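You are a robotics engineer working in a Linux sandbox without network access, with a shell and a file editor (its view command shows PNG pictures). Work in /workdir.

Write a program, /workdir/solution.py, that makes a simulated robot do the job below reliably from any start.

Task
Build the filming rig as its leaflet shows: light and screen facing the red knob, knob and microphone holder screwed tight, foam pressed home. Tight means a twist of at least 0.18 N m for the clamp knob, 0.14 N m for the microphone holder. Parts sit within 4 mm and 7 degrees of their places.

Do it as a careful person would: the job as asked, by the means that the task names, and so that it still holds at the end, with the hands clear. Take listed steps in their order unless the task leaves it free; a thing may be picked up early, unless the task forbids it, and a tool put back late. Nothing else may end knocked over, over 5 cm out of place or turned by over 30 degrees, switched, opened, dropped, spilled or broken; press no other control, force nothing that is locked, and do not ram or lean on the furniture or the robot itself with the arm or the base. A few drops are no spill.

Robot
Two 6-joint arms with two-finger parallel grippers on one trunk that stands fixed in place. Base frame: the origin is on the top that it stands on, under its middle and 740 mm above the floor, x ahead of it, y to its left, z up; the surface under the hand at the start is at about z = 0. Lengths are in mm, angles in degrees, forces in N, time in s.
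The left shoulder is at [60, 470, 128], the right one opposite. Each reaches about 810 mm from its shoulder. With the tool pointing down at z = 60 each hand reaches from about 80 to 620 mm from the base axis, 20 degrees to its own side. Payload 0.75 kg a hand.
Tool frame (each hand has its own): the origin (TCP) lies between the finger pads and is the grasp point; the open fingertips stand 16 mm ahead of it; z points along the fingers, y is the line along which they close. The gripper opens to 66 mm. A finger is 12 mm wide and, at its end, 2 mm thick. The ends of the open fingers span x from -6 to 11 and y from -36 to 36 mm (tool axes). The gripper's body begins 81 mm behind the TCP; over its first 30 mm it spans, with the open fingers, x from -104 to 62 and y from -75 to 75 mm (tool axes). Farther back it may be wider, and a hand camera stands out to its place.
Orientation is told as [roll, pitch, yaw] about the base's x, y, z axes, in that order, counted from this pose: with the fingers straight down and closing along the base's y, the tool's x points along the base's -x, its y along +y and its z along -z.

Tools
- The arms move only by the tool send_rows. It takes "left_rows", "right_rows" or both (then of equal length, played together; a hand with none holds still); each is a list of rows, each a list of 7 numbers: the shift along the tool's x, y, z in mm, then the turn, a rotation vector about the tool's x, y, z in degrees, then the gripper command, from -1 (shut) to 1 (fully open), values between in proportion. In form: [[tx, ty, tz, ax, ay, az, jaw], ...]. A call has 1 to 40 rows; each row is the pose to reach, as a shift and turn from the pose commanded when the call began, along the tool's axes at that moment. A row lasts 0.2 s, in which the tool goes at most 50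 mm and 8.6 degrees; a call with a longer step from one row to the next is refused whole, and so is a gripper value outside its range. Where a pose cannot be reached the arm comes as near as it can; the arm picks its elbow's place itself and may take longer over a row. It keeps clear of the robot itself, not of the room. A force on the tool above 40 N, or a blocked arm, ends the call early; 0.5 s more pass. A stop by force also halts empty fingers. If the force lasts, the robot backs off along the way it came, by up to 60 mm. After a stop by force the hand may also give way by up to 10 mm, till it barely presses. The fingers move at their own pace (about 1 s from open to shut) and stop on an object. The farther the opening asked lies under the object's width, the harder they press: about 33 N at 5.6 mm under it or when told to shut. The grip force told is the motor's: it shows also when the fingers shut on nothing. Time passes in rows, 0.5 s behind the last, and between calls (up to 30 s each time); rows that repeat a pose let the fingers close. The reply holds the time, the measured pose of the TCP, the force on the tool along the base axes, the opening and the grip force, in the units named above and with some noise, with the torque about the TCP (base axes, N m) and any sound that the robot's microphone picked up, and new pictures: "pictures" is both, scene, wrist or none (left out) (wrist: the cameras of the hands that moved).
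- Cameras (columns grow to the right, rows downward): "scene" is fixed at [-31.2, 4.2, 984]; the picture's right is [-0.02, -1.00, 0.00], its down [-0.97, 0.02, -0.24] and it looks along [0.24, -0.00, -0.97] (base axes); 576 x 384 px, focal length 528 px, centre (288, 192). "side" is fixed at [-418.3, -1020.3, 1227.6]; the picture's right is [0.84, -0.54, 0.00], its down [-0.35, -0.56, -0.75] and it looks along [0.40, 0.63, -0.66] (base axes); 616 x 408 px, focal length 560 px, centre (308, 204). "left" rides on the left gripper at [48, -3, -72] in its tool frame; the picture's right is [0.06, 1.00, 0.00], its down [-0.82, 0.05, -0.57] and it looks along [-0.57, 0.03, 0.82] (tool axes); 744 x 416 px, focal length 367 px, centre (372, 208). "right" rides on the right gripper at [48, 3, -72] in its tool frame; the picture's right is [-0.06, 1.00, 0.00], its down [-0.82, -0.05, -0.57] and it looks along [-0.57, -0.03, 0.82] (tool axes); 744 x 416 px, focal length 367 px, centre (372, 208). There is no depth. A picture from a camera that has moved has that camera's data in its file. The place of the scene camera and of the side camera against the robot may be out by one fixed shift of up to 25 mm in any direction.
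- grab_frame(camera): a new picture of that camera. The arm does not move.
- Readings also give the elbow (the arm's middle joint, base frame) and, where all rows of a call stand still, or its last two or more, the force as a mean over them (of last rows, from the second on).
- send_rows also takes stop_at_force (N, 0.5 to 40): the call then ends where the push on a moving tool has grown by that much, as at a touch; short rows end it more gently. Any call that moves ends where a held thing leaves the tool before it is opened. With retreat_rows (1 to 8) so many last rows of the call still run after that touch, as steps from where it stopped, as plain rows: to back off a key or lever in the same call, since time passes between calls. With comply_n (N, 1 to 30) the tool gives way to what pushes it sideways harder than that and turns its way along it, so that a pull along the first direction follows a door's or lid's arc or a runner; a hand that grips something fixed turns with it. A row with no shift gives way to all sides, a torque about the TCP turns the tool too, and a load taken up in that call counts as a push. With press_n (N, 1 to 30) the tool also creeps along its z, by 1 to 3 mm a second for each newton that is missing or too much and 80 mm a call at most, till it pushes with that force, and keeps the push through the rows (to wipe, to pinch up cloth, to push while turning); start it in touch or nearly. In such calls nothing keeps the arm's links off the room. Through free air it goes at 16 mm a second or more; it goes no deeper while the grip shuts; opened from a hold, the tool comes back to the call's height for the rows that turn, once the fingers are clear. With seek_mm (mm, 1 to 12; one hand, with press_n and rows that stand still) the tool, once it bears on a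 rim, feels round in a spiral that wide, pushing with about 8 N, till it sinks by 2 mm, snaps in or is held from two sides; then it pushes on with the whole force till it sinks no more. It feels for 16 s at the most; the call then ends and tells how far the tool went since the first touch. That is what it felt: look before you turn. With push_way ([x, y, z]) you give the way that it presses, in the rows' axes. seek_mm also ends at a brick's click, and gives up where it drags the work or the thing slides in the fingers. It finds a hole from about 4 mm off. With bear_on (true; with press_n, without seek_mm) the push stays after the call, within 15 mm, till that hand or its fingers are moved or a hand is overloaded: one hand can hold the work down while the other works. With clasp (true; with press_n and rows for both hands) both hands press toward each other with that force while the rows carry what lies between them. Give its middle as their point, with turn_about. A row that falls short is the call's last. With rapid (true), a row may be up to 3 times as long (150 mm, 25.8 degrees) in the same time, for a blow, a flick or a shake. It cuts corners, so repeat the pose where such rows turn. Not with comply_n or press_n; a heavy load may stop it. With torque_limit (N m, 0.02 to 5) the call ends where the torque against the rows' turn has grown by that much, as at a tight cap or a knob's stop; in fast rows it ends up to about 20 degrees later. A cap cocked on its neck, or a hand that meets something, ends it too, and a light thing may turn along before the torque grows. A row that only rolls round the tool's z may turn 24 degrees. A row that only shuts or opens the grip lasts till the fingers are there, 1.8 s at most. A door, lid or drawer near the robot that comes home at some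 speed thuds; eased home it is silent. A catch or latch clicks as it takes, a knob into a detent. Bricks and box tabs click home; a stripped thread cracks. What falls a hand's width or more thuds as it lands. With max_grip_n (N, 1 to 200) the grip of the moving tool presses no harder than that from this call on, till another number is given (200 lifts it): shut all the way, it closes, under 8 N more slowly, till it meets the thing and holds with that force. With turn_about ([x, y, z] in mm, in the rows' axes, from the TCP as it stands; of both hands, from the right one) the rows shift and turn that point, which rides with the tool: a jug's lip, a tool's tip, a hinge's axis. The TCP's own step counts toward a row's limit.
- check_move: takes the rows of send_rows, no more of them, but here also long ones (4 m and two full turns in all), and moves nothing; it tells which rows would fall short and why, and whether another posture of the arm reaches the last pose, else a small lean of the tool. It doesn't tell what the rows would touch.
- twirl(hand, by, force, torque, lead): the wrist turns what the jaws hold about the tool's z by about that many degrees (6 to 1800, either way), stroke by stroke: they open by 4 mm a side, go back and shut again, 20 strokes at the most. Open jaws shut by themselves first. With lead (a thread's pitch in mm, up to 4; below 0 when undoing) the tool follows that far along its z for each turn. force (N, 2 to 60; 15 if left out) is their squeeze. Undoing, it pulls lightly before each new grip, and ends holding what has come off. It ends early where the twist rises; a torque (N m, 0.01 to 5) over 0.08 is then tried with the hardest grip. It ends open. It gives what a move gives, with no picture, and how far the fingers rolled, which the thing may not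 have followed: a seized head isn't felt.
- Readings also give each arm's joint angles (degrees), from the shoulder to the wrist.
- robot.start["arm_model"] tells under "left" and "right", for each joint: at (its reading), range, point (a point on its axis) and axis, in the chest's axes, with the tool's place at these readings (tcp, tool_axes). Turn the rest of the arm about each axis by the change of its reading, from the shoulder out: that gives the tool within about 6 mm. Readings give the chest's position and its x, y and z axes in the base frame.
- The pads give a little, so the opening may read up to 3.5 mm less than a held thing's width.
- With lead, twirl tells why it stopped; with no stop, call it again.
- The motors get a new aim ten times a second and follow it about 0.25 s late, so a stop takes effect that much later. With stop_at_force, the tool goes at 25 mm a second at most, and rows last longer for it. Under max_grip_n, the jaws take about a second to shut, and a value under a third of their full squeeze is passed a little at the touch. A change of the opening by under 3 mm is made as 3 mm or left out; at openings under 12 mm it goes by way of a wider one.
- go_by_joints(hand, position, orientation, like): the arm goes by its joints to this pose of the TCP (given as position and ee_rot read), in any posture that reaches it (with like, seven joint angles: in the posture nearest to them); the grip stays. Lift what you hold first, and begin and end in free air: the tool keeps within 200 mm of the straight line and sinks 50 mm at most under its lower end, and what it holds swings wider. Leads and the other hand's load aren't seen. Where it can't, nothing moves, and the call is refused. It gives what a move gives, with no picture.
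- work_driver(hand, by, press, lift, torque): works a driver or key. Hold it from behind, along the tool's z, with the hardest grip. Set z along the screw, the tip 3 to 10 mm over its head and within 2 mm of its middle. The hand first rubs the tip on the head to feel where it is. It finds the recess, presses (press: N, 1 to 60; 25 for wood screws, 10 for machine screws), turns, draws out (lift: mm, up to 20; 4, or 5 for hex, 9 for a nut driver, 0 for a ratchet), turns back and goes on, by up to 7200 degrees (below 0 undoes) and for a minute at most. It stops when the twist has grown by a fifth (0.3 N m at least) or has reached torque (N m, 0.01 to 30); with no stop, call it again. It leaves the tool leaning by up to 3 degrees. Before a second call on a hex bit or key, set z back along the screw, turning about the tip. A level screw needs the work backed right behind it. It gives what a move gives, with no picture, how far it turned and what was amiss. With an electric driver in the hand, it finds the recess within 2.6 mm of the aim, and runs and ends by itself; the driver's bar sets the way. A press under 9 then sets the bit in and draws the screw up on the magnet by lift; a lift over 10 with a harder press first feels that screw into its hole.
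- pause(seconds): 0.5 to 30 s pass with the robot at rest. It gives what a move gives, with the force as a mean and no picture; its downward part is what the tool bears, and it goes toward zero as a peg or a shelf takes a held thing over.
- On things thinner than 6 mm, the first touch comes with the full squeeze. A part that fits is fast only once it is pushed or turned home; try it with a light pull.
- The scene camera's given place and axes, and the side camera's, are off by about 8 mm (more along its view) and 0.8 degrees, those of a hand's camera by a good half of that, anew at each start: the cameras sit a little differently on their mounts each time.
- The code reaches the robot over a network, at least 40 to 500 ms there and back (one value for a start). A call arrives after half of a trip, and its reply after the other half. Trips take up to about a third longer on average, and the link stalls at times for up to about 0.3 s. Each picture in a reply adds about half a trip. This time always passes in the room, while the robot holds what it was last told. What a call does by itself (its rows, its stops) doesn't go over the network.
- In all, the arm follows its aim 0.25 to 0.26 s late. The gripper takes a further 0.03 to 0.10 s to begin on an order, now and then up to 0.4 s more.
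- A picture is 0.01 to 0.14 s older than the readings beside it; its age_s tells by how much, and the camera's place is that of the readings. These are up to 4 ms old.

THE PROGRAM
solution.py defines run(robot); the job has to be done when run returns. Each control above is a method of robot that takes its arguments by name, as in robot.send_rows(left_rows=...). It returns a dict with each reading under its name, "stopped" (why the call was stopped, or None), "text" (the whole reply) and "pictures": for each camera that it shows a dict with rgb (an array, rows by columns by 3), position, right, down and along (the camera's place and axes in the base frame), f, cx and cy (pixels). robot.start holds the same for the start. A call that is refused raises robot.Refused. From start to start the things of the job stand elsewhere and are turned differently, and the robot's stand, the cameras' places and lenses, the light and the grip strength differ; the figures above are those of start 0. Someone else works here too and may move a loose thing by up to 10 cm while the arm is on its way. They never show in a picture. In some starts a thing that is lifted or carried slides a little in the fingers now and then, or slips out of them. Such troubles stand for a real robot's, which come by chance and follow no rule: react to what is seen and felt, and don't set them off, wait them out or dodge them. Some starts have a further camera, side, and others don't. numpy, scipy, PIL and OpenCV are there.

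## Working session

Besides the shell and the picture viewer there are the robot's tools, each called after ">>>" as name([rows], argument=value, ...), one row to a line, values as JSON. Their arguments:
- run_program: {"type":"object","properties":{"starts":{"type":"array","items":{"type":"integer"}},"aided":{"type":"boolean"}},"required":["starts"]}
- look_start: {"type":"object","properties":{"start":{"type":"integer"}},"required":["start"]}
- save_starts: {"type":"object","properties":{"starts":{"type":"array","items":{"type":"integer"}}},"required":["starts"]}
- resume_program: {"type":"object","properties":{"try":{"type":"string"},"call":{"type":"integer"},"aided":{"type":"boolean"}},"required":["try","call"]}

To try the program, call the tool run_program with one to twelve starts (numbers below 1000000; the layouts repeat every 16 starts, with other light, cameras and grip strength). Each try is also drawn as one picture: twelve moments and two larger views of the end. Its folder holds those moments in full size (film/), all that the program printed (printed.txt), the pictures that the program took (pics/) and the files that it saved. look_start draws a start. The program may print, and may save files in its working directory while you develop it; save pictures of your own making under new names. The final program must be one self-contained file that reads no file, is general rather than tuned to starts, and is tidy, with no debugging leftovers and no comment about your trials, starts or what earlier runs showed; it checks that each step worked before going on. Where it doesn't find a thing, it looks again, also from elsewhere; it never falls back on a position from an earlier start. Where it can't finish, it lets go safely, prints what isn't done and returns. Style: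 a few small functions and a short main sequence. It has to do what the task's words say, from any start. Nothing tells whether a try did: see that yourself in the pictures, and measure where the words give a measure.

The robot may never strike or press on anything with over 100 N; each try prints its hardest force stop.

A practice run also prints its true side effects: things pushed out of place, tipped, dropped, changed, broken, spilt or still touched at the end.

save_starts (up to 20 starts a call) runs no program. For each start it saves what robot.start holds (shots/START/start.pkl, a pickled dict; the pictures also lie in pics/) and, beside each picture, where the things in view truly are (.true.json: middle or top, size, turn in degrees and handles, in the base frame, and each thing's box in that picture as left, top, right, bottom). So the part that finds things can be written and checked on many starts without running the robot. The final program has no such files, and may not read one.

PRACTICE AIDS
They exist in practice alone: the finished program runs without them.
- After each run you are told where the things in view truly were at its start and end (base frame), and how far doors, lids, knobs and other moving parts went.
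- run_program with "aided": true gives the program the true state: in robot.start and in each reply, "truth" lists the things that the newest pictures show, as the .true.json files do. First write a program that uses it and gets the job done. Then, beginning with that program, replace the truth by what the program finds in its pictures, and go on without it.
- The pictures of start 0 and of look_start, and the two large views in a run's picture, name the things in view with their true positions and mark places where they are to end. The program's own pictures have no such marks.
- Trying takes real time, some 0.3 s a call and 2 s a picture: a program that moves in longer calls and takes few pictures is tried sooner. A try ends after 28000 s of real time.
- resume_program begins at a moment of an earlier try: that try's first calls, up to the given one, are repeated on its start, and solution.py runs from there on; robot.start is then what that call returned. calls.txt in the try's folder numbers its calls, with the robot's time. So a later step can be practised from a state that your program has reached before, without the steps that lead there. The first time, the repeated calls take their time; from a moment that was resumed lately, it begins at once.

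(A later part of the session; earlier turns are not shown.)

```bash
cd /workdir && cat src/j_rig.py src/i_handle.py
```

```text
# ---------------------------------------------------------------- fitting parts to the rig

def place_of(scene, thing):
    """The pose in which a part is to sit, given how the part that takes it stands."""
    seat = SEATS[thing.name]
    place = scene.base.pose() @ seat.pose
    if seat.host not in SEATS:
        return place
    leaning = scene.things[seat.host].pose() @ inv(SEATS[seat.host].pose) @ seat.pose
    return shift(*apply(leaning - place, seat.entry * Z)[:2], 0) @ place


def misfit(thing, place):
    """How far a thing is beside a pose and above it, and by what angle it is off."""
    off = untwist(inv(place) @ thing.pose())
    return norm(off[:2]), off[2], norm(off[3:]) if thing.name not in ROUND_PARTS else angle_between(thing.pose()[:3, 2], Z)


def need_rig(scene, shares):
    if max(shares.get(part, 0) for part in scene.base.family()) < MATCH:
        raise Lost(scene.base)


def line_up(scene, hand, thing, likeness, cameras):
    """Brings the load straight over its place, just clear of what takes it."""
    for k in range(6):
        need_rig(scene, look_at_load(scene, thing, cameras))
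        place = place_of(scene, thing) @ likeness
        beside, _, angle = misfit(thing, place)
        log("hover", untwist(inv(place) @ thing.pose()), "in hand", untwist(thing.local))  # DEV
        if k and beside < 0.6 + 0.15 * k and angle < 1.5:
            return
        goal = shift((SEATS[thing.name].entry + 6) * Z) @ place @ inv(thing.local)
        settle(hand, goal, thing.local[:3, 3], -Z, 0.5)


def insert(scene, hand, thing, likeness):
    """Lowers the load into its place on the rig, while the other hand watches."""
    seat, place, cameras = SEATS[thing.name], place_of(scene, thing) @ likeness, [hand.camera]
    travel(scene, hand, hand.joints_for(shift((seat.entry + 20) * Z) @ place @ inv(thing.local)))
    stages = [(pose, hand.body(hand.joints_for(pose @ inv(thing.local) @ shift(-back * Z))))
              for pose, back in ((thing.pose(), 0), (place, 0), (place, BACK_OFF))]
    for camera in vantages(scene, scene.other(hand), thing, stages):
        cameras = [camera, hand.camera]
        with contextlib.suppress(Lost):
            look_at_load(scene, thing, [camera])
            break
    for lag in 4.5, 6, 8, 8:
        if misfit(thing, place)[1] > seat.entry:
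            line_up(scene, hand, thing, likeness, cameras)
        sink(hand, misfit(thing, place)[1] - seat.rest - 1.2, lag)
        scene.jolt()
        look_at_load(scene, thing, cameras)
        above = misfit(thing, place)[1]
        log("lowered", untwist(inv(place_of(scene, thing) @ likeness) @ thing.pose()), "in hand", untwist(thing.local))  # DEV
        if above < 0.7 * seat.rest + 0.3 * seat.entry + 0.7:
            thing.attach(scene.base)
            thing.rebase(inv(likeness))
            return let_go(scene, hand)
        draw_back(hand, (seat.entry + 12 - above) * Z)
    raise Setback(f"the {thing.name} doesn't go in")


def bring(scene, thing):
    """Carries out a plan to put a part on the rig; it stops short where the part sits wrong in the fingers."""
    legs, pose = plan_legs(scene, thing), thing.pose()
    likeness = inv(scene.base.pose() @ SEATS[thing.name].pose) @ legs[-1].end
    for hand, grasp, start, end in legs:
        log("leg", hand.name, untwist(grasp.pose), end[:3, 3])  # DEV
        if thing.parent is not hand:
            grasp.cost += 1
            thing.rebase(inv(pose) @ start)
            pick(scene, hand, thing, grasp)
        if norm(untwist(thing.local @ grasp.pose)) > 12:
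            return
        pose = end
        if end is legs[-1].end:
            insert(scene, hand, thing, likeness)
        elif end[2, 3] < 50:
            set_down(scene, hand, thing, end)
        else:
            travel(scene, hand, hand.joints_for(end @ inv(thing.local)))
            look_at_load(scene, thing, [hand.camera])


def sights(scene, thing):
    """Yields cameras to look at a part with: first where the hands are, then from better places."""
    yield [hand.camera for hand in scene.hands]
    for hand in sorted(scene.hands, key=lambda hand: norm(hand.pose()[:3, 3] - thing.centre())):
        park(scene, scene.other(hand))
        for camera in vantages(scene, hand, thing, [(thing.pose(), scene.other(hand).body())]):
            yield [camera]


def inspect(scene, thing):
    """Measures how a part sits on the rig; tells what misfit does."""
    for cameras in sights(scene, thing):
        share = scene.measure(thing, cameras, (1.5, 1.5, 2, 1.5, 1.5, 1.5)).get(thing, 0)
        doubt = np.sqrt(np.diag(thing.belief.cov)[thing.terms])
        log("inspect", thing.name, untwist(inv(place_of(scene, thing)) @ thing.pose()), doubt)  # DEV
        if share >= MATCH and doubt[:3].max() < 0.9:
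            return misfit(thing, place_of(scene, thing))
    raise Lost(thing)


def widest_roll(scene, hand, thing, grasp):
    """For a hand that stands over a thing: a merit, and the widest range in which its last joint can roll."""
    room, angles = Room(scene, hand, [thing], []), np.arange(-150, 151, 10)
    postures = hand.joints_for(np.array([thing.pose() @ grasp.pose @ shift(-back * Z) for back in (0, BACK_OFF)]))
    postures[:, 5] = 0
    free = np.all([room.clearance(q + np.outer(angles, ROLL), grasp.width + 16) > 3 for q in postures], 0)
    runs = [[angle for angle, _ in run] for fine, run in itertools.groupby(zip(angles, free), lambda a: a[1]) if fine]
    run = max(runs, key=len, default=[0])
    low, high = run[0] + 10, run[-1] - 10
    return (high - low) * np.clip(spare_range(postures).min() + 3, 0, 20), low, high


def stroke(hand, angle, torque):
    """Grips and turns clockwise; tells whether the thing came to a stop that bears more than the torque."""
    arm = hand.arm
    arm.grip(0)
    slide(hand, -1.5 * Z)
    stopped = slide(hand, -Z * angle / 360, 7, angle, torque_limit=torque + 0.04)["stopped"]
    log("stroke", arm.gap, arm.q[5], arm.aim[5] - arm.q[5], -arm.torque[2], arm.force, hand.pose()[2, 3])  # DEV
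    if not stopped:
        return False
    twists = []
    while len(twists) < 6 and sum(twist > torque + 0.1 for twist in twists) < 2:
        arm.must(slide(hand, 0 * Z, 1, 1))
        twists.append(arm.torque @ hand.pose()[:3, 2])
        log("  nip", arm.q[5], arm.aim[5] - arm.q[5], twists[-1], tau(arm)[5], told(arm.reply))  # DEV
    slide(hand, 0 * Z, 3, arm.q[5] - arm.aim[5])
    return max(twists) > torque + 0.07


def screw(scene, thing):
    """Turns a part down its thread, stroke by stroke, till it is found tight in two grips running."""
    thing.put(scene.base, shift(thing.local[2, 3] * Z + SEATS[thing.name].pose[:3, 3] * [1, 1, 0]), (0.4, 0.4, 1, 1, 1, 0))
    grasp, tight = grasps_of(thing)[0], 0
    (merit, low, high), hand = max(((widest_roll(scene, hand, thing, grasp), hand) for hand in scene.hands), key=first)
    log("screw", hand.name, merit, low, high)  # DEV
    if merit <= 0:
        raise Setback(f"no hand has room to turn the {thing.name}")
    grasp = Grasp(grasp.pose @ turn(Z * (low - hand.joints_for(thing.pose() @ grasp.pose)[5])), grasp.width, 0)
    park(scene, scene.other(hand))
    approach(scene, hand, thing, grasp, grasp.width + 16)
    for _ in range(int(3000 / (high - low)) + 2):
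        tight = (tight + 1) * stroke(hand, high - low, TIGHT[thing.name])
        if tight == 2 or hand.arm.gap < 0.7 * grasp.width:
            break
        hand.arm.grip(grasp.width + 16)
        hand.arm.must(slide(hand, 2 * Z, 7.5, low - hand.arm.q[5]))
        scene.jolt(1)
        need_rig(scene, scene.measure(thing, [hand.camera], (0, 0, 1, 0.3, 0.3, 0)))
        log("  height", misfit(thing, place_of(scene, thing))[1], untwist(scene.base.pose()))  # DEV
        settle(hand, place_of(scene, thing) @ grasp.pose @ shift(-3 * Z), 0 * Z, -Z, 0.8)
    let_go(scene, hand)
    thing.fast = tight == 2 and inspect(scene, thing)[1] < 2


def press(scene, thing):
    """Presses the foam down on the microphone with the shut fingers, harder and harder till it snaps home."""
    touches = pinches(44 * Z, Y, fan(Y, (0, 10, -10, 20, -20, 35, -35), 8), 0, 0)
    holds = best_holds(scene, thing, place_of(scene, thing), LIFT, itertools.product(scene.hands, touches))
    if not holds:
        raise Setback(f"no hand has room to press the {thing.name}")
    (hand, touch), (_, place) = min(holds.items(), key=lambda hold: hold[1][0])
    log("press with", hand.name, untwist(touch.pose))  # DEV
    place = shift(apply(thing.pose() - place, 44 * Z)) @ place
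    park(scene, scene.other(hand))
    approach(scene, hand, thing, Grasp(inv(thing.pose()) @ place @ touch.pose, 0, 0), 0)
    for force in 10, 17, 23, 29:
        reply = hand.arm.send([hand.arm.aim] * 12, press_n=force, push_way=(-hand.pose()[2, :3]).tolist())
        log("press", force, untwist(inv(place @ touch.pose) @ hand.pose()), hand.arm.force, told(hand.arm.reply))  # DEV
        if "snap" in reply["text"] or reply["stopped"]:
            break
    pressed = "snap" in reply["text"] or hand.arm.force[2] > 28
    slide(hand, 35 * Z)
    hand.arm.reset_aim()
    draw_back(hand, 30 * Z)
    scene.jolt()
    thing.fast = pressed and inspect(scene, thing)[1] < 2.5


# ---------------------------------------------------------------- the job

def on_rig(scene, thing):
    """Whether a look shows the part in its place, at least loosely."""
    if thing.parent is not scene.base:
        return False
    beside, above, angle = inspect(scene, thing)
    return beside < 3 and above < SEATS[thing.name].rest + 3 and angle < (12 if SEATS[thing.name].rest else 5.5)


def install(scene, thing):
    """Takes the next step toward having a part fast in its place."""
    for needed in scene.base, scene.board if thing.parent is scene.board else thing:
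        if not needed.parent:
            find_again(scene, needed)
    if not on_rig(scene, thing):
        bring(scene, thing)
    elif thing.name in TIGHT:
        screw(scene, thing)
    elif thing.name == "foam":
        press(scene, thing)
    else:
        thing.fast = True


def recover(scene, setback):
    """Gets the hands free after a setback, and looks for what is lost."""
    scene.jolt(4)
    lost = [setback.thing] if isinstance(setback, Lost) else []
    for hand in scene.hands:
        loads = [thing for thing in scene.known() if thing.parent is hand]
        if loads and (hand.arm.gap < 1.5 or hand.arm.squeeze < 1):
            lost, loads = loads, []
            lost[0].put(scene.table, shift(*lost[0].centre()[:2], 0), np.zeros(6))
        if not loads and hand.arm.opening < hand.arm.gap + 3:
            hand.arm.grip(min(hand.arm.gap + 16, WIDEST))
        if Room(scene, hand).clearance(hand.arm.q) < 15:
            draw_back(hand, 40 * (Z if loads else -hand.pose()[:3, 2]))
    for thing in lost:
        if thing.parent not in scene.hands:
            find_again(scene, thing)


def build(scene, thing):
    """Works on a part, through setbacks, till it is fast in its place or the tries are used up."""
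    setback = None
    for _ in range(14):
        try:
            if setback:
                recover(scene, setback)
            setback = None
            install(scene, thing)
        except Setback as trouble:
            print(f"Setback: {trouble}.")
            log("SETBACK", trouble)  # DEV
            setback = trouble
        if thing.fast:
            break
    return thing.fast


# ---------------------------------------------------------------- fine moves

def settle(hand, goal, point, way, within):
    """Comes at a tool pose again and again from the same side, till a point of the tool is on its line."""
    arm, q = hand.arm, hand.joints_for(goal)
    if spare_range(q) < -4:
        raise NoWay(f"the {hand.name} hand can't reach that far")
    back = hand.joints_for(shift(-10 * way) @ goal) - q
    sides = np.sign(back - [0, 0.12, 0.06, 0, 0, 0])
    back += sides * [0.8, 0.7, 0.9, 1, 1, 1]
    path = q + np.outer((0.6, 1, 1, 0.5, 0.2, 0.07, 0, 0), back) + lead(q, np.outer([1] * 3 + [-1] * 5, sides))
    trim = arm.trim * (np.abs(q - arm.settled_at)[:5].max() < 12)
    for k in range(10):
        arm.must(arm.send(path + trim))
        miss = apply(hand.pose(), point) - apply(goal, point)
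        trim = trim + (1 if norm(miss) > 2.2 else 0.5) * (q - arm.q)
        if norm(np.cross(miss, way)) < within * (1 + 0.1 * k) and abs(miss @ way) < 3:
            break
        if np.abs(trim).max() > 3:
            raise Setback(f"something holds the {hand.name} hand back")
    log("  settle", k + 1, miss, trim)  # DEV
    arm.settled_at, arm.trim = q, trim


def slide(hand, move, step=4.0, roll=0.0, **options):
    """Shifts the tool straight and rolls it, in rows of so many mm or degrees, keeping the lead that its aim has."""
    arm, start = hand.arm, hand.pose()
    shares = np.r_[np.linspace(0, 1, int(max(norm(move), abs(roll)) / step) + 2)[1:], 1]
    q = hand.joints_for(np.array([shift(share * move) @ start for share in shares]))
    return arm.send(arm.aim + wrap(q - arm.q) + np.outer(shares * roll, ROLL), **options)


def sink(hand, depth, lag):
    """Lowers the tool by depth, or till it presses on something and stays lag behind its aim; then it eases off."""
    top, gone, sunk, forces = hand.pose()[2, 3], 0, 0, [hand.arm.force[2]]
    while sunk < depth and gone - sunk < lag and forces[-1] - np.median(forces) < 2 * lag:
        hand.arm.must(slide(hand, -2.5 * Z, 1.3))
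        gone, sunk = gone + 2.5, top - hand.pose()[2, 3]
        forces.append(hand.arm.force[2])
    log("  sink", depth, gone, sunk, np.round(forces), told(hand.arm.reply))  # DEV
    if gone - sunk > 2:
        slide(hand, (gone - sunk - 1) * Z)


def draw_back(hand, move, speed=12):
    postures = hand.joints_for(np.array([shift(share * move) @ hand.pose() for share in (0.3, 0.6, 1)]))
    hand.arm.follow(np.clip(hand.arm.q + wrap(postures - hand.arm.q), *JOINT_RANGE + [[-4], [4]]), speed)


# ---------------------------------------------------------------- taking and letting go

def look_at_load(scene, thing, cameras):
    """Measures anew how a thing sits in the fingers."""
    shares = scene.measure(thing, cameras, (1.7, 0.15, 1.7, 0.4, 4, 0.4), thing.parent.pose())
    if shares.get(thing, 0) < MATCH:
        raise Lost(thing)
    return shares


def approach(scene, hand, thing, grasp, opening):
    """Brings the tool to its pose on a thing, looking again on the way."""
    travel(scene, hand, hand.joints_for(thing.pose() @ grasp.pose @ shift(-BACK_OFF * Z)), opening)
    spread = np.array((3, 3, 0, 0, 0, 4)) * (thing.parent is scene.table)
    for k in range(4):
        if scene.measure(thing, [hand.camera], spread, shift(thing.centre())).get(thing, k) < (0.8 if k else 1) * MATCH:
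            raise Lost(thing)
        goal = thing.pose() @ grasp.pose
        if k and norm((inv(goal) @ hand.pose())[:2, 3]) < 1 + 0.4 * k:
            break
        settle(hand, goal @ shift(-25 * Z), 0 * Z, goal[:3, 2], 1.0)
    hand.arm.must(slide(hand, goal[:3, 3] - hand.pose()[:3, 3]))
    log("at grasp", untwist(inv(thing.pose() @ grasp.pose) @ hand.pose()), hand.arm.force)  # DEV


def take_hold(hand, thing, grasp):
    """Shuts the fingers on a thing, which centres it between them."""
    hand.arm.grip(grasp.width - FOAM_SQUEEZE if thing.name == "foam" else 0)
    log("gripped", thing.name, hand.arm.gap, grasp.width, hand.arm.squeeze)  # DEV
    if not 0.4 * grasp.width < hand.arm.gap < grasp.width + 9:
        hand.arm.grip(min(grasp.width + 14, WIDEST))
        draw_back(hand, -BACK_OFF * hand.pose()[:3, 2])
        raise Lost(thing)
    thing.attach(hand)
    thing.loosen((1, 5, 1, 5, 3, 5), hand.pose())
    points, closing = apply(grasp.pose, [(0, 0, 8), (30, 0, 8), (0, 0, 38)]), thing.local[1, :3]
    thing.tell(np.c_[np.tile(closing, (3, 1)), np.radians(np.cross(points, closing))],
               -apply(thing.local, points)[:, 1], (0.4, 0.7, 0.7))


def let_go(scene, hand):
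    hand.arm.grip(min(hand.arm.gap + 16, WIDEST))
    draw_back(hand, -BACK_OFF * hand.pose()[:3, 2], 16)
    scene.jolt()


def pick(scene, hand, thing, grasp):
    """Takes a thing from where it lies, or from the other hand."""
    other = scene.other(hand)
    handed = thing.parent is other
    if not handed:
        park(scene, other)
    approach(scene, hand, thing, grasp, min(grasp.width + 14, WIDEST))
    take_hold(hand, thing, grasp)
    if handed:
        let_go(scene, other)
        park(scene, other)
    else:
        draw_back(hand, LIFT * Z)
        scene.jolt()
    look_at_load(scene, thing, [hand.camera])
    log("lifted", untwist(thing.local @ grasp.pose), hand.arm.gap)  # DEV


def set_down(scene, hand, thing, pose):
    travel(scene, hand, hand.joints_for(shift(30 * Z) @ pose @ inv(thing.local)))
    look_at_load(scene, thing, [hand.camera])
    settle(hand, shift(8 * Z) @ pose @ inv(thing.local), 0 * Z, -Z, 3)
    sink(hand, 12, 3.5)
    thing.attach(scene.table)
    let_go(scene, hand)
    thing.put(scene.table, shift(*(thing.pose() - pose)[:2, 3], 0) @ pose, (3, 3, 0.2, 0, 0, 3))
```

```bash
cd /workdir && cat src/d_belief.py
```

```text
# ---------------------------------------------------------------- what is known about where things are

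class Belief:
    """A Kalman filter over a tree of frames: error holds a correction on trial, cov its covariance."""

    def __init__(self):
        self.frames, self.error, self.cov = [], np.zeros(0), np.zeros((0, 0))

    def add(self, frame, spread):
        self.frames.append(frame)
        self.error, self.cov = np.pad(self.error, (0, 6)), np.pad(self.cov, (0, 6))
        self.cov[-6:, -6:] = np.diag(np.square(spread))
        return slice(len(self.error) - 6, len(self.error))

    def accept(self):
        for frame in self.frames:
            frame.accept()
        self.error[:] = 0

    def save(self):
        return self.cov.copy(), [dict(vars(frame)) for frame in self.frames]

    def restore(self, saved):
        self.cov = saved[0].copy()
        for frame, state in zip(self.frames, saved[1]):
            vars(frame).update(state)


class Frame:
    """A pose relative to a parent frame, with six error terms in the filter."""

    def __init__(self, belief, parent, local, spread=(0,) * 6):
        self.belief, self.parent, self.local = belief, parent, local
        self.terms = belief.add(self, spread)

    def step(self):
        return self.local @ twist(self.belief.error[self.terms])

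    def accept(self):
        self.local = self.step()

    def own_effect(self):
        return np.eye(6)

    def pose(self):
        return self.parent.pose() @ self.step() if self.parent else self.step()

    def family(self):
        """Itself and all that rides on it."""
        return [self] + [kin for frame in self.belief.frames if frame.parent is self for kin in frame.family()]

    def effect(self):
        """How each error term of the filter moves this frame, in its own axes."""
        A = adjoint(inv(self.step())) @ self.parent.effect() if self.parent else np.zeros((6, len(self.belief.error)))
        A[:, self.terms] = self.own_effect()
        return A

    def effect_against(self, other):
        return self.effect() - adjoint(inv(self.pose()) @ other.pose()) @ other.effect()

    def loosen(self, spread, about=None):
        """Adds doubt along and round the axes of a pose (by default its own)."""
        B = (np.eye(6) if about is None else adjoint(inv(self.pose()) @ about)) * spread
        self.belief.cov[self.terms, self.terms] += B @ B.T

    def attach(self, parent):
        """From now on it rides with another frame."""
        F = np.eye(len(self.belief.error))
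        F[self.terms] = self.effect_against(parent)
        self.belief.cov = F @ self.belief.cov @ F.T
        self.parent, self.local = parent, inv(parent.pose()) @ self.pose()

    def rebase(self, T):
        """Moves the frame's axes by T while the thing itself stays."""
        F = np.eye(len(self.belief.error))
        F[self.terms, self.terms] = adjoint(inv(T))
        self.local, self.belief.cov = self.local @ T, F @ self.belief.cov @ F.T

    def put(self, parent, local, spread, about=None):
        """Forgets what was known of it and starts anew."""
        self.parent, self.local = parent, local
        self.belief.cov[self.terms], self.belief.cov[:, self.terms] = 0, 0
        self.loosen(spread, about)

    def tell(self, rows, misses, spread):
        """Takes in that this frame's twist in its parent, times rows, equals misses."""
        cov = self.belief.cov
        A = np.zeros((len(rows), len(cov)))
        A[:, self.terms] = rows
        gain = cov @ A.T @ np.linalg.inv(A @ cov @ A.T + np.diag(np.square(spread)))
        self.belief.error[:] = gain @ misses
        self.belief.cov = cov - gain @ A @ cov
        self.belief.accept()


class Thing(Frame):
    """A part of the rig or another thing on the table; without a parent, its place isn't known."""

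    def __init__(self, belief, name):
        super().__init__(belief, None, np.eye(4))
        self.name, self.solids, self.fast = name, SOLIDS[name], False
        self.skin = np.vstack([points for solid in self.solids for eye in ([900, 0, 0], [0, 900, 0], [40, 40, 900])
                               for points, _, _ in solid.edges(np.array(eye, float), 12)])
        self.skin = np.unique(self.skin.round(1), axis=0)
        self.middle = (self.skin.min(0) + self.skin.max(0)) / 2
        self.radius = norm(self.skin - self.middle, axis=1).max() + 5

    def centre(self):
        return apply(self.pose(), self.middle)


class Camera(Frame):
    def __init__(self, name, *frame):
        super().__init__(*frame)
        self.name = name


class Hand(Frame):
    """The true tool frame of an arm: its error terms are the offsets of the joints' readings."""

    def __init__(self, table, arm):
        self.arm, self.name, self.offsets, self.seen_at = arm, arm.name, np.zeros(6), arm.q
        mount = Frame(table.belief, table, arm.shoulder, (6, 6, 1.5, 0.1, 0.1, 0))
        super().__init__(table.belief, mount, None, (0.8, 0.6, 0.6, 2, 1.8, 1.8))
        eye = shift(48, -3 * SIDE[arm.name], -72) @ turn(Z * (90 - 3.44 * SIDE[arm.name])) @ turn(X * -35.1)
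        self.camera = Camera(arm.name, table.belief, self, eye, (3, 3, 7, 0.3, 0.3, 0.3))

    @property
    def solids(self):
        return finger_solids(self.arm.gap)

    def step(self):
        return forward(self.arm.q + self.offsets + self.belief.error[self.terms])[0]

    def accept(self):
        self.offsets = self.offsets + self.belief.error[self.terms]

    def own_effect(self):
        q = self.arm.q + self.offsets
        return untwist(inv(forward(q)[0]) @ forward(q + 0.01 * np.eye(6))[0]).T / 0.01

    def age(self):
        """The offsets wander a little as the posture changes."""
        self.loosen(np.array([1, 1, 1, 2, 2, 2]) * 0.004 * np.sqrt(np.abs(self.arm.q - self.seen_at).max()))
        self.seen_at = self.arm.q

    def pose_at(self, q):
        return self.parent.pose() @ forward(q + self.offsets)[0]

    def joints_for(self, T):
        return backward(inv(self.parent.pose()) @ T) - self.offsets

    def balls(self, q, gap):
        """Centres (for each set of joint angles) and radii of the balls that make up fingers, hand and arm."""
        T, elbow = forward(np.atleast_2d(q) + self.offsets)
        own = np.vstack([finger_balls(gap), HAND_BALLS])
        wrist, share = T[:, :3, 3] - TOOL * T[:, :3, 2], np.linspace(0.15, 1, 7)[:, None]
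        centres = np.hstack([apply(T, own[:, :3]), wrist[:, None] + share * (elbow - wrist)[:, None],
                             share[2:] * elbow[:, None]])
        return apply(self.parent.pose(), centres), np.r_[own[:, 3], np.full(12, 36)]

    def body(self, q=None, gap=None):
        centres, radii = self.balls(self.arm.q if q is None else q, self.arm.gap if gap is None else gap)
        return Balls(np.c_[centres[0], radii])


# ---------------------------------------------------------------- fitting outlines to pictures

WAYS, MATCH = 8, 0.5


class Picture:
    """A picture and its edges; robot lists the parts of the robot that may hide something in it."""

    def __init__(self, shot, camera, q):
        self.camera, self.q, self.robot = camera, q, []
        self.f, self.middle = shot["f"], np.array([shot["cx"], shot["cy"]]) - 0.5
        self.rgb = shot["rgb"].astype(np.float32)
        self.size = np.array(self.rgb.shape[1::-1])

    def pose(self):
        """Where the camera was, by all that is known now."""
        return self.camera.pose() if self.q is None else self.camera.parent.pose_at(self.q) @ self.camera.local

    def project(self, points):
        return points[..., :2] / np.maximum(points[..., 2:], 1) * self.f + self.middle

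    def holds(self, points, border=4):
        uv = self.project(points)
        return (points[..., 2] > 20) & np.all((uv > border) & (uv < self.size - 1 - border), -1)

    def normals(self, points, ways):
        return unit(self.project(points + 0.1 * ways) - self.project(points))[..., ::-1] * [1, -1]

    def pixels(self, uv):
        at = np.clip(uv + 0.5, 0, self.size - 1).astype(int)
        return at[..., 1], at[..., 0]

    def sample(self, uv):
        uv = uv.astype(np.float32)
        return cv2.remap(self.rgb, uv[..., 0], uv[..., 1], cv2.INTER_LINEAR, borderMode=cv2.BORDER_REPLICATE)

    def nearest_edges(self, uv, normals, reach):
        """Along each normal, the offset of the likeliest edge and how clear it is (0 to 1)."""
        s = np.arange(-reach - 1, reach + 1.1, 0.5)
        line = uv[:, None] + normals[:, None] * s[:, None]
        profile = sum(self.sample(line + k * normals[:, None, ::-1] * [1, -1]) for k in (-1.5, 0, 1.5)) / 3
        slope = norm(profile[:, 2:] - profile[:, :-2], axis=2)
        before, here, after, s = slope[:, :-2], slope[:, 1:-1], slope[:, 2:], s[2:-2]
        strength = here / (0.03 * norm(profile[:, 2:-2], axis=2) + 2)
        peak = (here >= before) & (here > after) & (strength > 0.6)
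        best = np.arange(len(uv)), (peak * np.minimum(strength, 4) ** 1.5 * np.exp(-2 * (s / reach) ** 2)).argmax(1)
        offset = s + 0.25 * (before - after) / np.minimum(before - 2 * here + after, -1e-6)
        return offset[best] * peak[best], np.minimum(strength[best] / 1.6, 1) * peak[best]

    def edge_distances(self):
        """For faint and for clear edges, and for each direction, every pixel's distance to such an edge."""
        smooth = np.log(cv2.GaussianBlur(self.rgb, (0, 0), 0.9) + 38)
        gx, gy = [(cv2.Sobel(smooth, -1, k, 1 - k) * 1000).astype(np.int16) for k in (1, 0)]
        doubled = ((gx + 1j * gy) ** 2).sum(2)
        way = np.angle(doubled) / (2 * np.pi) * WAYS
        maps = np.empty((WAYS,) + way.shape + (2,), np.uint8)
        for level, least in enumerate((130, 350)):
            edges = cv2.Canny(gx, gy, 0.7 * least, least, L2gradient=True) > 0
            for k in range(WAYS):
                others = ~(edges & (np.abs(wrap(way - k, WAYS)) < 0.95))
                maps[k, ..., level] = np.minimum(cv2.distanceTransform(others.astype(np.uint8), cv2.DIST_L2, 3) + 0.4, 255)
        return maps

    def closeness(self, uv, normals, slack):
        """How near (0 to 1) each pixel lies to an edge of the same direction."""
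        way = np.round(heading(normals) / 180 * WAYS).astype(int) % WAYS
        return np.clip(1.15 - self.edge_distances[(way, *self.pixels(uv))] / np.float32(slack), 0, 1).mean(-1)


def in_sight(picture, points, blockers):
    """Which points (camera axes) show. Each blocker is: solids, their pose, a margin and a radius round that pose."""
    seen, rays = picture.holds(points), unit(points)
    for solids, pose, margin, radius in blockers:
        near = pose[:3, 3] @ pose[:3, 3] - (rays @ pose[:3, 3]) ** 2 < radius ** 2
        back = inv(pose)
        for solid in solids:
            open_to = near & seen
            if open_to.any():
                seen[open_to] = ~solid.hides(apply(back, points[open_to]), back[:3, 3], margin)
    return seen


def outline(picture, solids, T, blockers, spacing=4.0):
    """The edge points of solids at pose T (camera axes) that are in sight: places, directions and ways out."""
    eye = inv(T)[:3, 3]
    pieces = [piece for solid in solids
              for piece in solid.edges(eye, max(norm(eye - solid.middle), 60) / picture.f * spacing)]
    edge = np.stack([np.vstack(column) for column in zip(*pieces)])
    return edge[:, in_sight(picture, apply(T, edge[0]), [(solids, T, -0.15, np.inf), *blockers])]


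def pixel_rates(picture, T, points):
    """How the points' pixels move as the frame T that carries them is twisted."""
    p = apply(T, points)
    by_place = np.concatenate([np.zeros((len(p), 2, 2)) + np.eye(2), -p[:, :2, None] / p[:, 2:, None]], 2)
    by_shift = by_place * (picture.f / p[:, 2:, None]) @ T[:3, :3]
    return np.concatenate([by_shift, np.radians(np.cross(points[:, None], by_shift))], 2)


def rough_twist(picture, T, edge, doubt):
    """Searches the doubt about a pose for the twist that lays the outline best on the picture's edges."""
    points, ways, _ = edge[:, ::len(edge[0]) // 160 + 1]
    sizes, axes = np.linalg.eigh(doubt)
    root = axes * np.sqrt(np.maximum(sizes, 0))
    rates = pixel_rates(picture, T, points).reshape(-1, 6) @ root
    _, spreads, modes = np.linalg.svd(rates / np.sqrt(len(points)), full_matrices=False)
    uv, normals = picture.project(apply(T, points)), picture.normals(apply(T, points), ways @ T[:3, :3].T)
    best, width = np.zeros((1, 6)), 1.5 * spreads[0]
    while width > 1.5:
        tries = best[random.integers(len(best), size=1500)]
        tries = np.vstack([best, tries + random.normal(size=tries.shape) * np.minimum(width / (spreads + 1e-6), 1.3)
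                           * (spreads > 0.15 * width)])
        width /= 2
        moved = uv + (tries @ modes @ rates.T).reshape(len(tries), -1, 2)
        score = picture.closeness(moved, normals, max(0.8 * width, 2.5)).mean(1) - 0.004 * (tries ** 2).sum(1)
        best = tries[np.argsort(-score)[:40]]
    return root @ (best[0] @ modes)


def fit(picture, thing, blockers, least=MATCH):
    """Lays a thing's outline on a picture and, if at least that share of it lies on edges, tells the filter.

    Returns the share, or None where too little of the thing is in sight.
    """
    belief, camera = thing.belief, picture.camera
    T = inv(camera.pose()) @ thing.pose()
    edge = outline(picture, thing.solids, T, blockers)
    if len(edge[0]) < 14:
        return None
    A = thing.effect_against(camera)
    doubt = A @ belief.cov @ A.T
    floor = np.diag(np.square([0.06 + 0.0006 * norm(T[:3, 3])] * 3 + [0.06] * 3))
    ray = inv(T)[:3, 3] - edge[0].mean(0)
    floor[:3, :3] += np.outer(ray, ray) * 0.01 / (edge[0].var(0).sum() + 25)
    shows = np.array([1, 1, 1, 1, 1, thing.name not in ROUND_PARTS])
    rough = rough_twist(picture, T, edge, doubt * np.outer(shows, shows))
    belief.error[:] = belief.cov @ A.T @ np.linalg.solve(doubt + floor, rough)
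    leeway, zoom = np.zeros(6), np.clip(picture.f / norm(ray) / 2.2, 1, 2)
    for reach in (5, 4, 3, 2, 2):
        A = thing.effect_against(camera)
        doubt, moved = A @ belief.cov @ A.T + floor, A @ belief.error + leeway
        T = inv(camera.pose()) @ thing.pose() @ twist(leeway)
        if reach == 3 or (reach == 5 and rough.any()):
            edge = outline(picture, thing.solids, T, blockers)
            if len(edge[0]) < 14:
                belief.error[:] = 0
                return None
        points = apply(T, edge[0])
        normals = picture.normals(points, edge[1] @ T[:3, :3].T)
        offsets, clear = picture.nearest_edges(picture.project(points), normals, round(reach * zoom))
        J = np.einsum("ni,nij->nj", normals, pixel_rates(picture, T, edge[0]))
        left = offsets
        for _ in range(4):
            weight = clear / (1 + (3 * left / reach / zoom) ** 2) ** 2 * min(1.0, 12 / np.sqrt(len(J)))
            H = J.T @ (J * weight[:, None])
            pull = np.linalg.solve(np.eye(6) + H @ doubt, J.T @ (weight * offsets) + H @ moved)
            left = offsets - J @ (doubt @ pull - moved)
        belief.error[:], leeway = belief.cov @ A.T @ pull, floor @ pull
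    share = np.average(clear * (np.abs(left) < 1.2 * zoom), weights=0.4 + 0.6 * edge[2].any(1))
    surprise = pull @ doubt @ pull
    note(picture, thing, points, clear * (np.abs(left) < 1.2 * zoom), share, surprise)  # DEV
    share -= max(surprise - 25, 0) / 100
    if share >= least:
        gain = belief.cov @ A.T
        shrink = gain @ np.linalg.solve(np.eye(6) + H @ doubt, H) @ gain.T
        belief.cov = belief.cov - (shrink + shrink.T) / 2
        belief.accept()
    belief.error[:] = 0
    return share


def camera_pose(shot):
    T = shift(shot["position"])
    T[:3, :3] = Rotation.from_matrix(np.transpose([shot["right"], shot["down"], shot["along"]])).as_matrix()
    return T


class Scene:
    """The robot and the things on its table."""

    def __init__(self, robot):
        self.robot, belief = robot, Belief()
        self.table = Frame(belief, None, np.eye(4))
        self.hands = [Hand(self.table, Arm(robot, name)) for name in SIDE]
        self.cameras = [Camera(name, belief, self.table, camera_pose(shot), (14, 14, 18, 0.8, 0.8, 0.8))
                        for name, shot in robot.start["pictures"].items() if name not in SIDE]
        self.things = {name: Thing(belief, name) for name in SOLIDS}
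        self.base, self.board = self.things["base"], self.things["board"]

    def known(self):
        return [frame for frame in self.table.family() if isinstance(frame, Thing)]

    def other(self, hand):
        return self.hands[hand is self.hands[0]]

    def jolt(self, by=1.5):
        """After a touch, base and board may have shifted a little."""
        for thing in self.base, self.board:
            thing.loosen((by, by, 0, 0, 0, 0.6 * by))

    def blockers(self, picture, *apart):
        """All that may hide something in a picture."""
        back = inv(picture.pose())
        things = [(thing.solids, back @ thing.pose(), -0.4, thing.radius + norm(thing.middle))
                  for thing in self.known() if thing not in apart]
        return [*picture.robot, ([Balls(STAND)], back, 0.0, np.inf), *things]

    def take(self, camera):
        shot = self.robot.grab_frame(camera=camera.name)["pictures"][camera.name]
        picture, back = Picture(shot, camera, camera.parent.arm.q if camera.name in SIDE else None), inv(camera.pose())
        for hand in self.hands:
            hand.age()
            picture.robot.append((hand.solids, back @ hand.pose(), 1.0, 110))
            if camera is not hand.camera:
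                picture.robot.append(([hand.body()], back, 3.0, np.inf))
        return picture

    def study(self, picture, things=None):
        """Fits things (by default all) to a picture; tells for each one in sight how well it matched."""
        shares = {thing: fit(picture, thing, self.blockers(picture, thing))
                  for thing in (self.known() if things is None else things) if thing.name != "leaflet"}
        return {thing: share for thing, share in shares.items() if share is not None}

    def measure(self, thing, cameras, spread, about=None):
        """Looks at a thing that may have moved by a spread, or by several times that, and keeps the best fit.

        Tells how well each thing in sight matched, in the picture where it matched best.
        """
        pictures, belief = [self.take(camera) for camera in cameras], thing.belief
        shares = [self.study(picture, [other for other in self.known() if other is not thing]) for picture in pictures]
        before, trials = belief.save(), []
        for scale, ordered in itertools.product((1, 3, 7), itertools.permutations(pictures)):
            belief.restore(before)
            thing.loosen(scale * np.array(spread), about)
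            own = [self.study(picture, [thing]) for picture in ordered]
            found = [share[thing] for share in own if share]
            trials.append((sum(found) - 0.012 * scale, own, belief.save()))
            if min(found, default=1) > 0.85:
                break
        _, own, after = max(trials, key=first)
        belief.restore(after)
        noted(pictures, thing, trials)  # DEV
        return {seen: max(share.get(seen, 0) for share in shares + own) for seen in set().union(*shares, *own)}
```

```bash
cd /workdir && cat src/e_find.py src/f_plan.py src/h_look.py
```

```text
# ---------------------------------------------------------------- finding things anywhere on the table

CELL = 6
CELLS = np.stack(np.meshgrid(np.arange(-160, 740, CELL), np.arange(-620, 620, CELL), [0.0], indexing="ij"), -1)[:, :, 0]
MIDFIELD = CELLS[36:104:4, 30:-30:4].reshape(-1, 3)


def ground(scene, points, apart=()):
    """The height of what lies under points: the table, the base or the board."""
    height = np.zeros(points.shape[:-1])
    for thing in scene.base, scene.board:
        if thing.parent and thing not in apart:
            plate = thing.solids[0]
            height[np.all(np.abs(apply(inv(thing.pose()), points)[..., :2]) < plate.high[:2], -1)] = plate.high[2]
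    return height


def room_round(things, points):
    """How far points are from the nearest of the things, up to 90 mm."""
    least = np.full(len(points), 90.0)
    for thing in things:
        local = apply(inv(thing.pose()), points)
        near = norm(local - thing.middle, axis=1) < thing.radius + 80
        for solid in thing.solids if near.any() else ():
            least[near] = np.minimum(least[near], solid.distance(local[near]))
    return least


def resting(thing, tilt):
    """The pose of a thing that rests with this tilt, its middle over the origin."""
    T = turn(tilt)
    return shift(*-apply(T, thing.middle)[:2], -apply(T, thing.skin)[:, 2].min()) @ T


class Clue:
    """What one picture tells about where a thing is."""

    def __init__(self, scene, picture, thing):
        self.picture, self.back = picture, inv(picture.pose())
        self.blockers = scene.blockers(picture, *thing.family())
        bare = apply(self.back, MIDFIELD)
        bare = bare[in_sight(picture, bare, self.blockers)]
        wood = picture.rgb[picture.pixels(picture.project(bare))] if len(bare) > 20 else picture.rgb.reshape(-1, 3)
        warmth = wood[:, 0] / (wood[:, 2] + 20)
        wood = np.median(wood[warmth >= np.percentile(warmth, 30)], 0)
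        c = np.log(cv2.GaussianBlur(picture.rgb, (0, 0), 0.8) / wood + 0.04)
        self.tint = np.dstack([c[..., 0] - c[..., 1], c[..., 2] - c[..., 1], c.mean(2)])
        self.alike = self.coloured(thing.name)

    def coloured(self, name):
        return np.any([cv2.inRange(self.tint, *np.transpose(box).astype(float)) for box in COLOURS[name]], 0)

    def shows(self, points):
        return in_sight(self.picture, apply(self.back, points), self.blockers)

    def matches(self, points):
        points = apply(self.back, points)
        return self.alike[self.picture.pixels(self.picture.project(points))] & self.picture.holds(points)

    def rate(self, solids, T, moves, slack):
        """How well edges and colours suit solids at pose T after each of the moves, and how much that counts."""
        picture, scale = self.picture, self.picture.f / norm(apply(self.back, T[:3, 3]))
        edge = outline(picture, solids, self.back @ T, self.blockers, 5)
        if len(edge[0]) < 8:
            return np.zeros(len(moves)), 0.0
        points, ways, out = edge[:, ::len(edge[0]) // 120 + 1] @ T[:3, :3].T
        points = points + T[:3, 3] + moves[:, None]
        normals = picture.normals(apply(self.back, points[len(moves) // 2]), ways @ self.back[:3, :3].T)
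        edges = picture.closeness(picture.project(apply(self.back, points)), normals, 2.5 + slack * scale).mean(1)
        rim = out.any(1)
        step = out[rim] * (2.5 / scale + slack)
        colour = self.matches(points[:, rim] - step) * (1 - 0.7 * self.matches(points[:, rim] + step))
        return edges * (0.3 + 0.7 * np.sqrt(colour.sum(1) / (rim.sum() + 1))), np.sqrt(len(edge[0]))


def likely_spots(scene, thing, clues, rest):
    """The places where a blob of the thing's colour and size shows in most pictures, the best first."""
    size = np.ptp(apply(rest, thing.skin), axis=0)
    floor = CELLS + ground(scene, CELLS, [thing])[..., None] * Z * (thing.radius < 120)
    cells = floor + Z * np.median(apply(rest, thing.skin)[:, 2])
    matches = np.array([clue.matches(cells) for clue in clues])
    open_to = matches.sum(0) >= min(2, 1 + len(clues) // 8)
    open_to[open_to] = Balls(STAND).distance(cells[open_to]) > 8
    if scene.things["leaflet"].parent and thing.name != "leaflet":
        behind = apply(inv(scene.things["leaflet"].pose()), cells)
        open_to &= (behind[..., 1] < -12) | (np.abs(behind[..., 0]) > 222) & (behind[..., 1] < 150)
    open_to[open_to] = room_round(set(scene.known()) - set(thing.family()), cells[open_to]) > 2
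    shown = np.array([clue.shows(cells[open_to]) for clue in clues])
    share = np.zeros(open_to.shape)
    share[open_to] = ((matches[:, open_to] & shown).sum(0) / (shown.sum(0) + 0.12 * len(clues))) ** 2
    blur = np.sqrt(size[0] * size[1]) / 3.5 / CELL
    blob = cv2.GaussianBlur(share, (0, 0), blur) - 2 * cv2.GaussianBlur(share, (0, 0), 3 * blur)
    peaks = (blob == cv2.dilate(blob, np.ones((2 * int(1.5 * blur) + 3,) * 2))) & (blob > max(0.15 * blob.max(), 0.01))
    return floor[peaks][np.argsort(-blob[peaks])[:6]]


def search(scene, thing, pictures, rests):
    """The resting pose of a thing that suits the pictures best, and its rating (0 to 1)."""
    clues, back = [Clue(scene, picture, thing) for picture in pictures], inv(thing.pose())
    solids = [Placed(solid, back @ kin.pose()) for kin in thing.family() for solid in kin.solids]
    others = set(scene.known()) - set(thing.family())
    grid = np.array(list(itertools.product(range(-5, 6), range(-5, 6), [0]))) / 5

    def rated(views, rest, spot, yaw, span):
        ratings, counts = zip(*[clue.rate(solids, shift(spot) @ turn(Z * yaw) @ rest, grid * span, span / 5)
                                for clue in views])
        rating = np.array(counts) @ ratings / (sum(counts) + 2)
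        return rating.max(), spot + grid[rating.argmax()] * span, yaw

    best = 0.0, np.eye(4)
    for tilt, period in rests:
        rest = resting(thing, tilt)
        for spot in likely_spots(scene, thing, clues, rest):
            probes = apply(shift(spot) @ rest, thing.skin[::4])
            views = sorted(clues, key=lambda c: -c.shows(probes).mean() * c.picture.f / norm(apply(c.back, spot)))[:5]
            span, step = 0.4 * thing.radius + 8, 15
            tries = [rated(views[:3], rest, spot, yaw, span) for yaw in range(0, period, step)]
            for keep in (3, 2, 2):
                span, step = max(span / 3, 3), step / 2.5
                tries = [max((rated(views, rest, at, yaw + k * step, span) for k in ((-1, 0, 1) if period > 1 else [0])),
                             key=first) for _, at, yaw in sorted(tries, key=first)[-keep:]]
            rating, at, yaw = max(tries, key=first)
            rating *= room_round(others, apply(shift(at) @ turn(Z * yaw) @ rest, thing.skin)).min() > -4
            log("    spot", thing.name, tilt, at, yaw, rating)  # DEV
            best = max(best, (rating, shift(at) @ turn(Z * yaw) @ rest), key=first)
            if rating > 0.55:
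                break
    return best


# ---------------------------------------------------------------- keeping clear

class NoWay(Setback):
    """A hand can't get to a posture."""


class Room:
    """All that one hand has to keep clear of. A load is a thing and its pose in the hand."""

    def __init__(self, scene, hand, apart=(), others=None):
        self.hand, things = hand, [thing for thing in scene.known() if thing not in apart]
        self.load = [apply(thing.local, thing.skin) for thing in things if thing.parent is hand]
        self.things = [thing for thing in things if thing.parent is not hand]
        self.bodies = [scene.other(hand).body()] if others is None else others
        leaflet = scene.things["leaflet"]
        self.wall = leaflet.pose()[0, 3] + 200 if leaflet.parent else 560

    def distance(self, points):
        """How far points are from the table, the wall, the robot's stand and the things."""
        flat = points.reshape(-1, 3)
        each = flat[:, 2], self.wall - flat[:, 0], Balls(STAND).distance(flat), room_round(self.things, flat)
        return np.min(each, 0).reshape(points.shape[:-1])

    def clearance(self, q, gap=None):
        """The free space round arm, hand and load for each set of joint angles."""
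        centres, radii = self.hand.balls(q, max(self.hand.arm.gap, self.hand.arm.opening) if gap is None else gap)
        own = norm(centres[:, -16:-12, None] - centres[:, None, -11:-8], axis=3).min((1, 2)) - 50
        for points in self.load:
            centres = np.hstack([centres, apply(self.hand.pose_at(np.atleast_2d(q)), points)])
            radii = np.r_[radii, np.zeros(len(points))]
        least = self.distance(centres)
        for body in self.bodies:
            least = np.minimum(least, body.distance(centres.reshape(-1, 3)).reshape(least.shape) - 0.5 * radii)
        return np.where(own < 0, own, (least - radii).min(1))

    def passable(self, a, b, margin):
        """Whether the straight way between two postures keeps a margin, which may shrink toward its ends."""
        path = resample([a, b], 18)
        free, gone = self.clearance(path), 3.0 * np.arange(len(path))
        return np.all(free > np.minimum(np.minimum(free[0] + gone, free[-1] + gone[::-1]), margin) - 3.1)

    def route(self, start, goal):
        """Postures that lead from start to goal."""
        for margin, count in ((28, 14), (28, 50), (16, 80)):
            if self.passable(start, goal, margin):
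                return [goal]
            sides = []
            for end in (start, goal):
                raised = self.hand.joints_for(np.array([shift(Z * h) @ self.hand.pose_at(end) for h in (50, 100, 170)]))
                stops = raised[random.integers(3, size=count)] + random.normal(size=(count, 6)) * [10, 10, 12, 12, 12, 20]
                stops = np.clip(np.vstack([raised, stops - [0, 8, 0, 0, 0, 0]]), *JOINT_RANGE)
                sides.append([end] + [q for q in stops[self.clearance(stops) > margin] if self.passable(end, q, margin)])
            pairs = sorted(itertools.product(*sides), key=lambda pair: len(resample([start, *pair, goal], 10)))
            for a, b in pairs[:6 * count]:
                if self.passable(a, b, margin):
                    return [a, b, goal]
        raise NoWay(f"the {self.hand.name} hand has no free way")


def travel(scene, hand, q, opening=None):
    """Takes a hand to a posture by a free way; its fingers may change their opening as it goes."""
    if spare_range(q) < -4:
        raise NoWay(f"the {hand.name} hand can't reach that far")
    hand.arm.opening = hand.arm.opening if opening is None else opening
    hand.arm.follow(Room(scene, hand).route(hand.arm.q, q))


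def upright(x, y, z, yaw, lean=0):
    """A tool pose with the fingers down, leaning toward the heading that its camera looks along."""
    return shift(x, y, z) @ turn(Z * yaw) @ turn(Y * (180 - lean))


def parking(hand):
    return hand.joints_for(upright(290, 490 * SIDE[hand.name], 320, -90 * SIDE[hand.name]))


def viewpoints(scene, hand, point, distances, others=None):
    """Free postures from which a hand's camera has a point in the part of its picture that no finger hides."""
    cameras = np.array([shift(point) @ turn(Z * yaw) @ turn(X * (slope + 90)) @ turn(Z * roll) @ shift(0, 0, -distance)
                        @ turn(X * -12) for yaw in range(0, 360, 20) for slope in (25, 40, 55, 70)
                        for roll in (0, 180) for distance in distances])
    q = hand.joints_for(cameras @ inv(hand.camera.local))
    q = q[spare_range(q) > 0]
    return q[Room(scene, hand, others=others).clearance(q) > 35] if len(q) else q


# ---------------------------------------------------------------- looking round

ROUND = [(280, 270, -90, 0), (150, 160, -10, 0), (370, 190, -170, -10), (270, -20, 90, -28), (330, 240, -110, 22),
         (200, 380, 0, 0)]
LOOSE = ("foam", "knob", "cradle", "microphone", "holder")


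class Lost(Setback):
    """A thing isn't where it was thought to be."""

    def __init__(self, thing):
        super().__init__(f"the {thing.name} isn't where it was")
        self.thing = thing


def park(scene, hand):
    if np.abs(hand.arm.q - parking(hand)).max() > 6:
        travel(scene, hand, parking(hand))
        hand.arm.reset_aim()


def wake(scene):
    """Takes the hands out of the way and learns from the fingers how their cameras sit."""
    for hand in scene.hands:
        hand.arm.follow([hand.arm.q + [0, -12, 0, 0, 8, 0], parking(hand)])
        hand.arm.reset_aim()
        for opening in (20, WIDEST):
            hand.arm.grip(opening)
            fit(scene.take(hand.camera), hand, [], 0.4)


def look_from(scene, hand, q):
    """A list with the picture from a posture, empty if there is no way to it."""
    with contextlib.suppress(NoWay):
        travel(scene, hand, q)
        picture = scene.take(hand.camera)
        scene.study(picture)
        return [picture]
    return []


def look_round(scene):
    """Pictures of the whole table from both hands."""
    pictures = []
    for hand in scene.hands:
        park(scene, scene.other(hand))
        for x, y, yaw, lean in ROUND:
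            q = hand.joints_for(upright(x, y * SIDE[hand.name], 320, yaw * SIDE[hand.name], lean))
            if spare_range(q) > 0 and Room(scene, hand).clearance(q) > 25:
                pictures += look_from(scene, hand, q)
        park(scene, hand)
    return pictures


def look_about(scene, point, height):
    """Pictures of one place from above a height, from sides as different as the hands can reach."""
    pictures = []
    for hand in scene.hands:
        park(scene, scene.other(hand))
        postures = viewpoints(scene, hand, point, (height + 30, height + 110))
        eyes = (hand.pose_at(postures) @ hand.camera.local)[:, :3, 3] if len(postures) else np.zeros((0, 3))
        novelty = np.where(eyes[:, 2] > height, 1000 - norm(eyes - point, axis=1), 0)
        for _ in range(3):
            if novelty.max(initial=0) > 90:
                pictures += look_from(scene, hand, postures[novelty.argmax()])
                novelty = np.minimum(novelty, norm(eyes - eyes[novelty.argmax()], axis=1))
        park(scene, hand)
    return pictures


def find(scene, thing, pictures, rests, least=0.45):
    """Searches the pictures for a thing and, if it shows well enough, takes it to be there."""
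    thing.parent = None
    rating, pose = search(scene, thing, pictures, rests)
    log("find", thing.name, rating, pose[:3, 3], rotvec(pose))  # DEV
    if rating > least:
        thing.put(scene.table, pose, (3, 3, 0.2, 0, 0, 3), shift(apply(pose, thing.middle)))
    return rating > least


def find_again(scene, thing):
    """Looks for a thing: first round the place where it was last, then everywhere."""
    last = thing.centre() if thing.parent else MIDFIELD.mean(0)
    thing.parent = None
    pictures = look_about(scene, last * [1, 1, 0], 380 if thing.radius > 90 else 270)
    pictures += [scene.take(camera) for camera in scene.cameras]
    if not (find(scene, thing, pictures, RESTS[thing.name])
            or find(scene, thing, pictures + look_round(scene), RESTS[thing.name], 0.38)):
        raise Setback(f"the {thing.name} can't be found")


def take_stock(scene):
    """Finds the things on the table: base and board roughly from afar, then all of them with the hands' cameras."""
    for name, pose in STORED.items():
        scene.things[name].put(scene.board, pose, (0.5, 0.5, 0.3, 1, 1, 1))
    pictures = [scene.take(camera) for camera in scene.cameras]
    for thing in scene.base, scene.board:
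        if find(scene, thing, pictures[:1], RESTS[thing.name], 0.3):
            thing.put(scene.table, thing.local, (60, 60, 0, 0, 0, 6))
    for picture in pictures:
        scene.study(picture, [thing for thing in (scene.base, scene.board) if thing.parent])
    pictures += look_round(scene)
    for name in ("base", "board", "leaflet", *LOOSE):
        if not scene.things[name].parent:
            find(scene, scene.things[name], pictures, RESTS[name][:2 if name in ("holder", "microphone") else 1])


def vagueness(scene, hand, q, thing, pose, bodies):
    """By about how many mm a hand's picture from a posture would leave the pose of a thing in doubt."""
    view = Picture(scene.robot.start["pictures"][hand.name], hand.camera, q)
    T = inv(view.pose()) @ pose
    view.robot = [(OPEN_FINGERS, inv(hand.camera.local), 1.0, np.inf), (bodies, inv(view.pose()), 3.0, np.inf)]
    points, ways, _ = outline(view, thing.solids, T, scene.blockers(view, thing), 12)
    J = np.einsum("ni,nij->nj", view.normals(apply(T, points), ways @ T[:3, :3].T), pixel_rates(view, T, points))
    return np.sqrt(np.diag(np.linalg.inv(J.T @ J + 0.05 * np.eye(6))) @ [1, 1, 1, 0.5, 0.5, 0])


def vantages(scene, hand, thing, stages):
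    """Takes an idle hand to one good view of a thing after another. A stage is a pose of it and what hides it then."""
    postures = viewpoints(scene, hand, apply(stages[0][0], 0.4 * thing.middle), (170, 220, 290), [b for _, b in stages])
    views = []
    for q in postures[::len(postures) // 70 + 1]:
        doubt = sum(vagueness(scene, hand, q, thing, pose, [body]) for pose, body in stages) / len(stages)
        views.append((doubt + np.abs(q - hand.arm.q).max() / 900, q))
    tried = []
    for doubt, q in sorted(views, key=first):
        eye = hand.pose_at(q)[:3, 3]
        if len(tried) < 3 and all(norm(eye - other) > 70 for other in tried):
            tried.append(eye)
            log("vantage", hand.name, len(postures), doubt, eye)  # DEV
            try:
                travel(scene, hand, q, WIDEST)
            except NoWay:
                continue
            yield hand.camera
```

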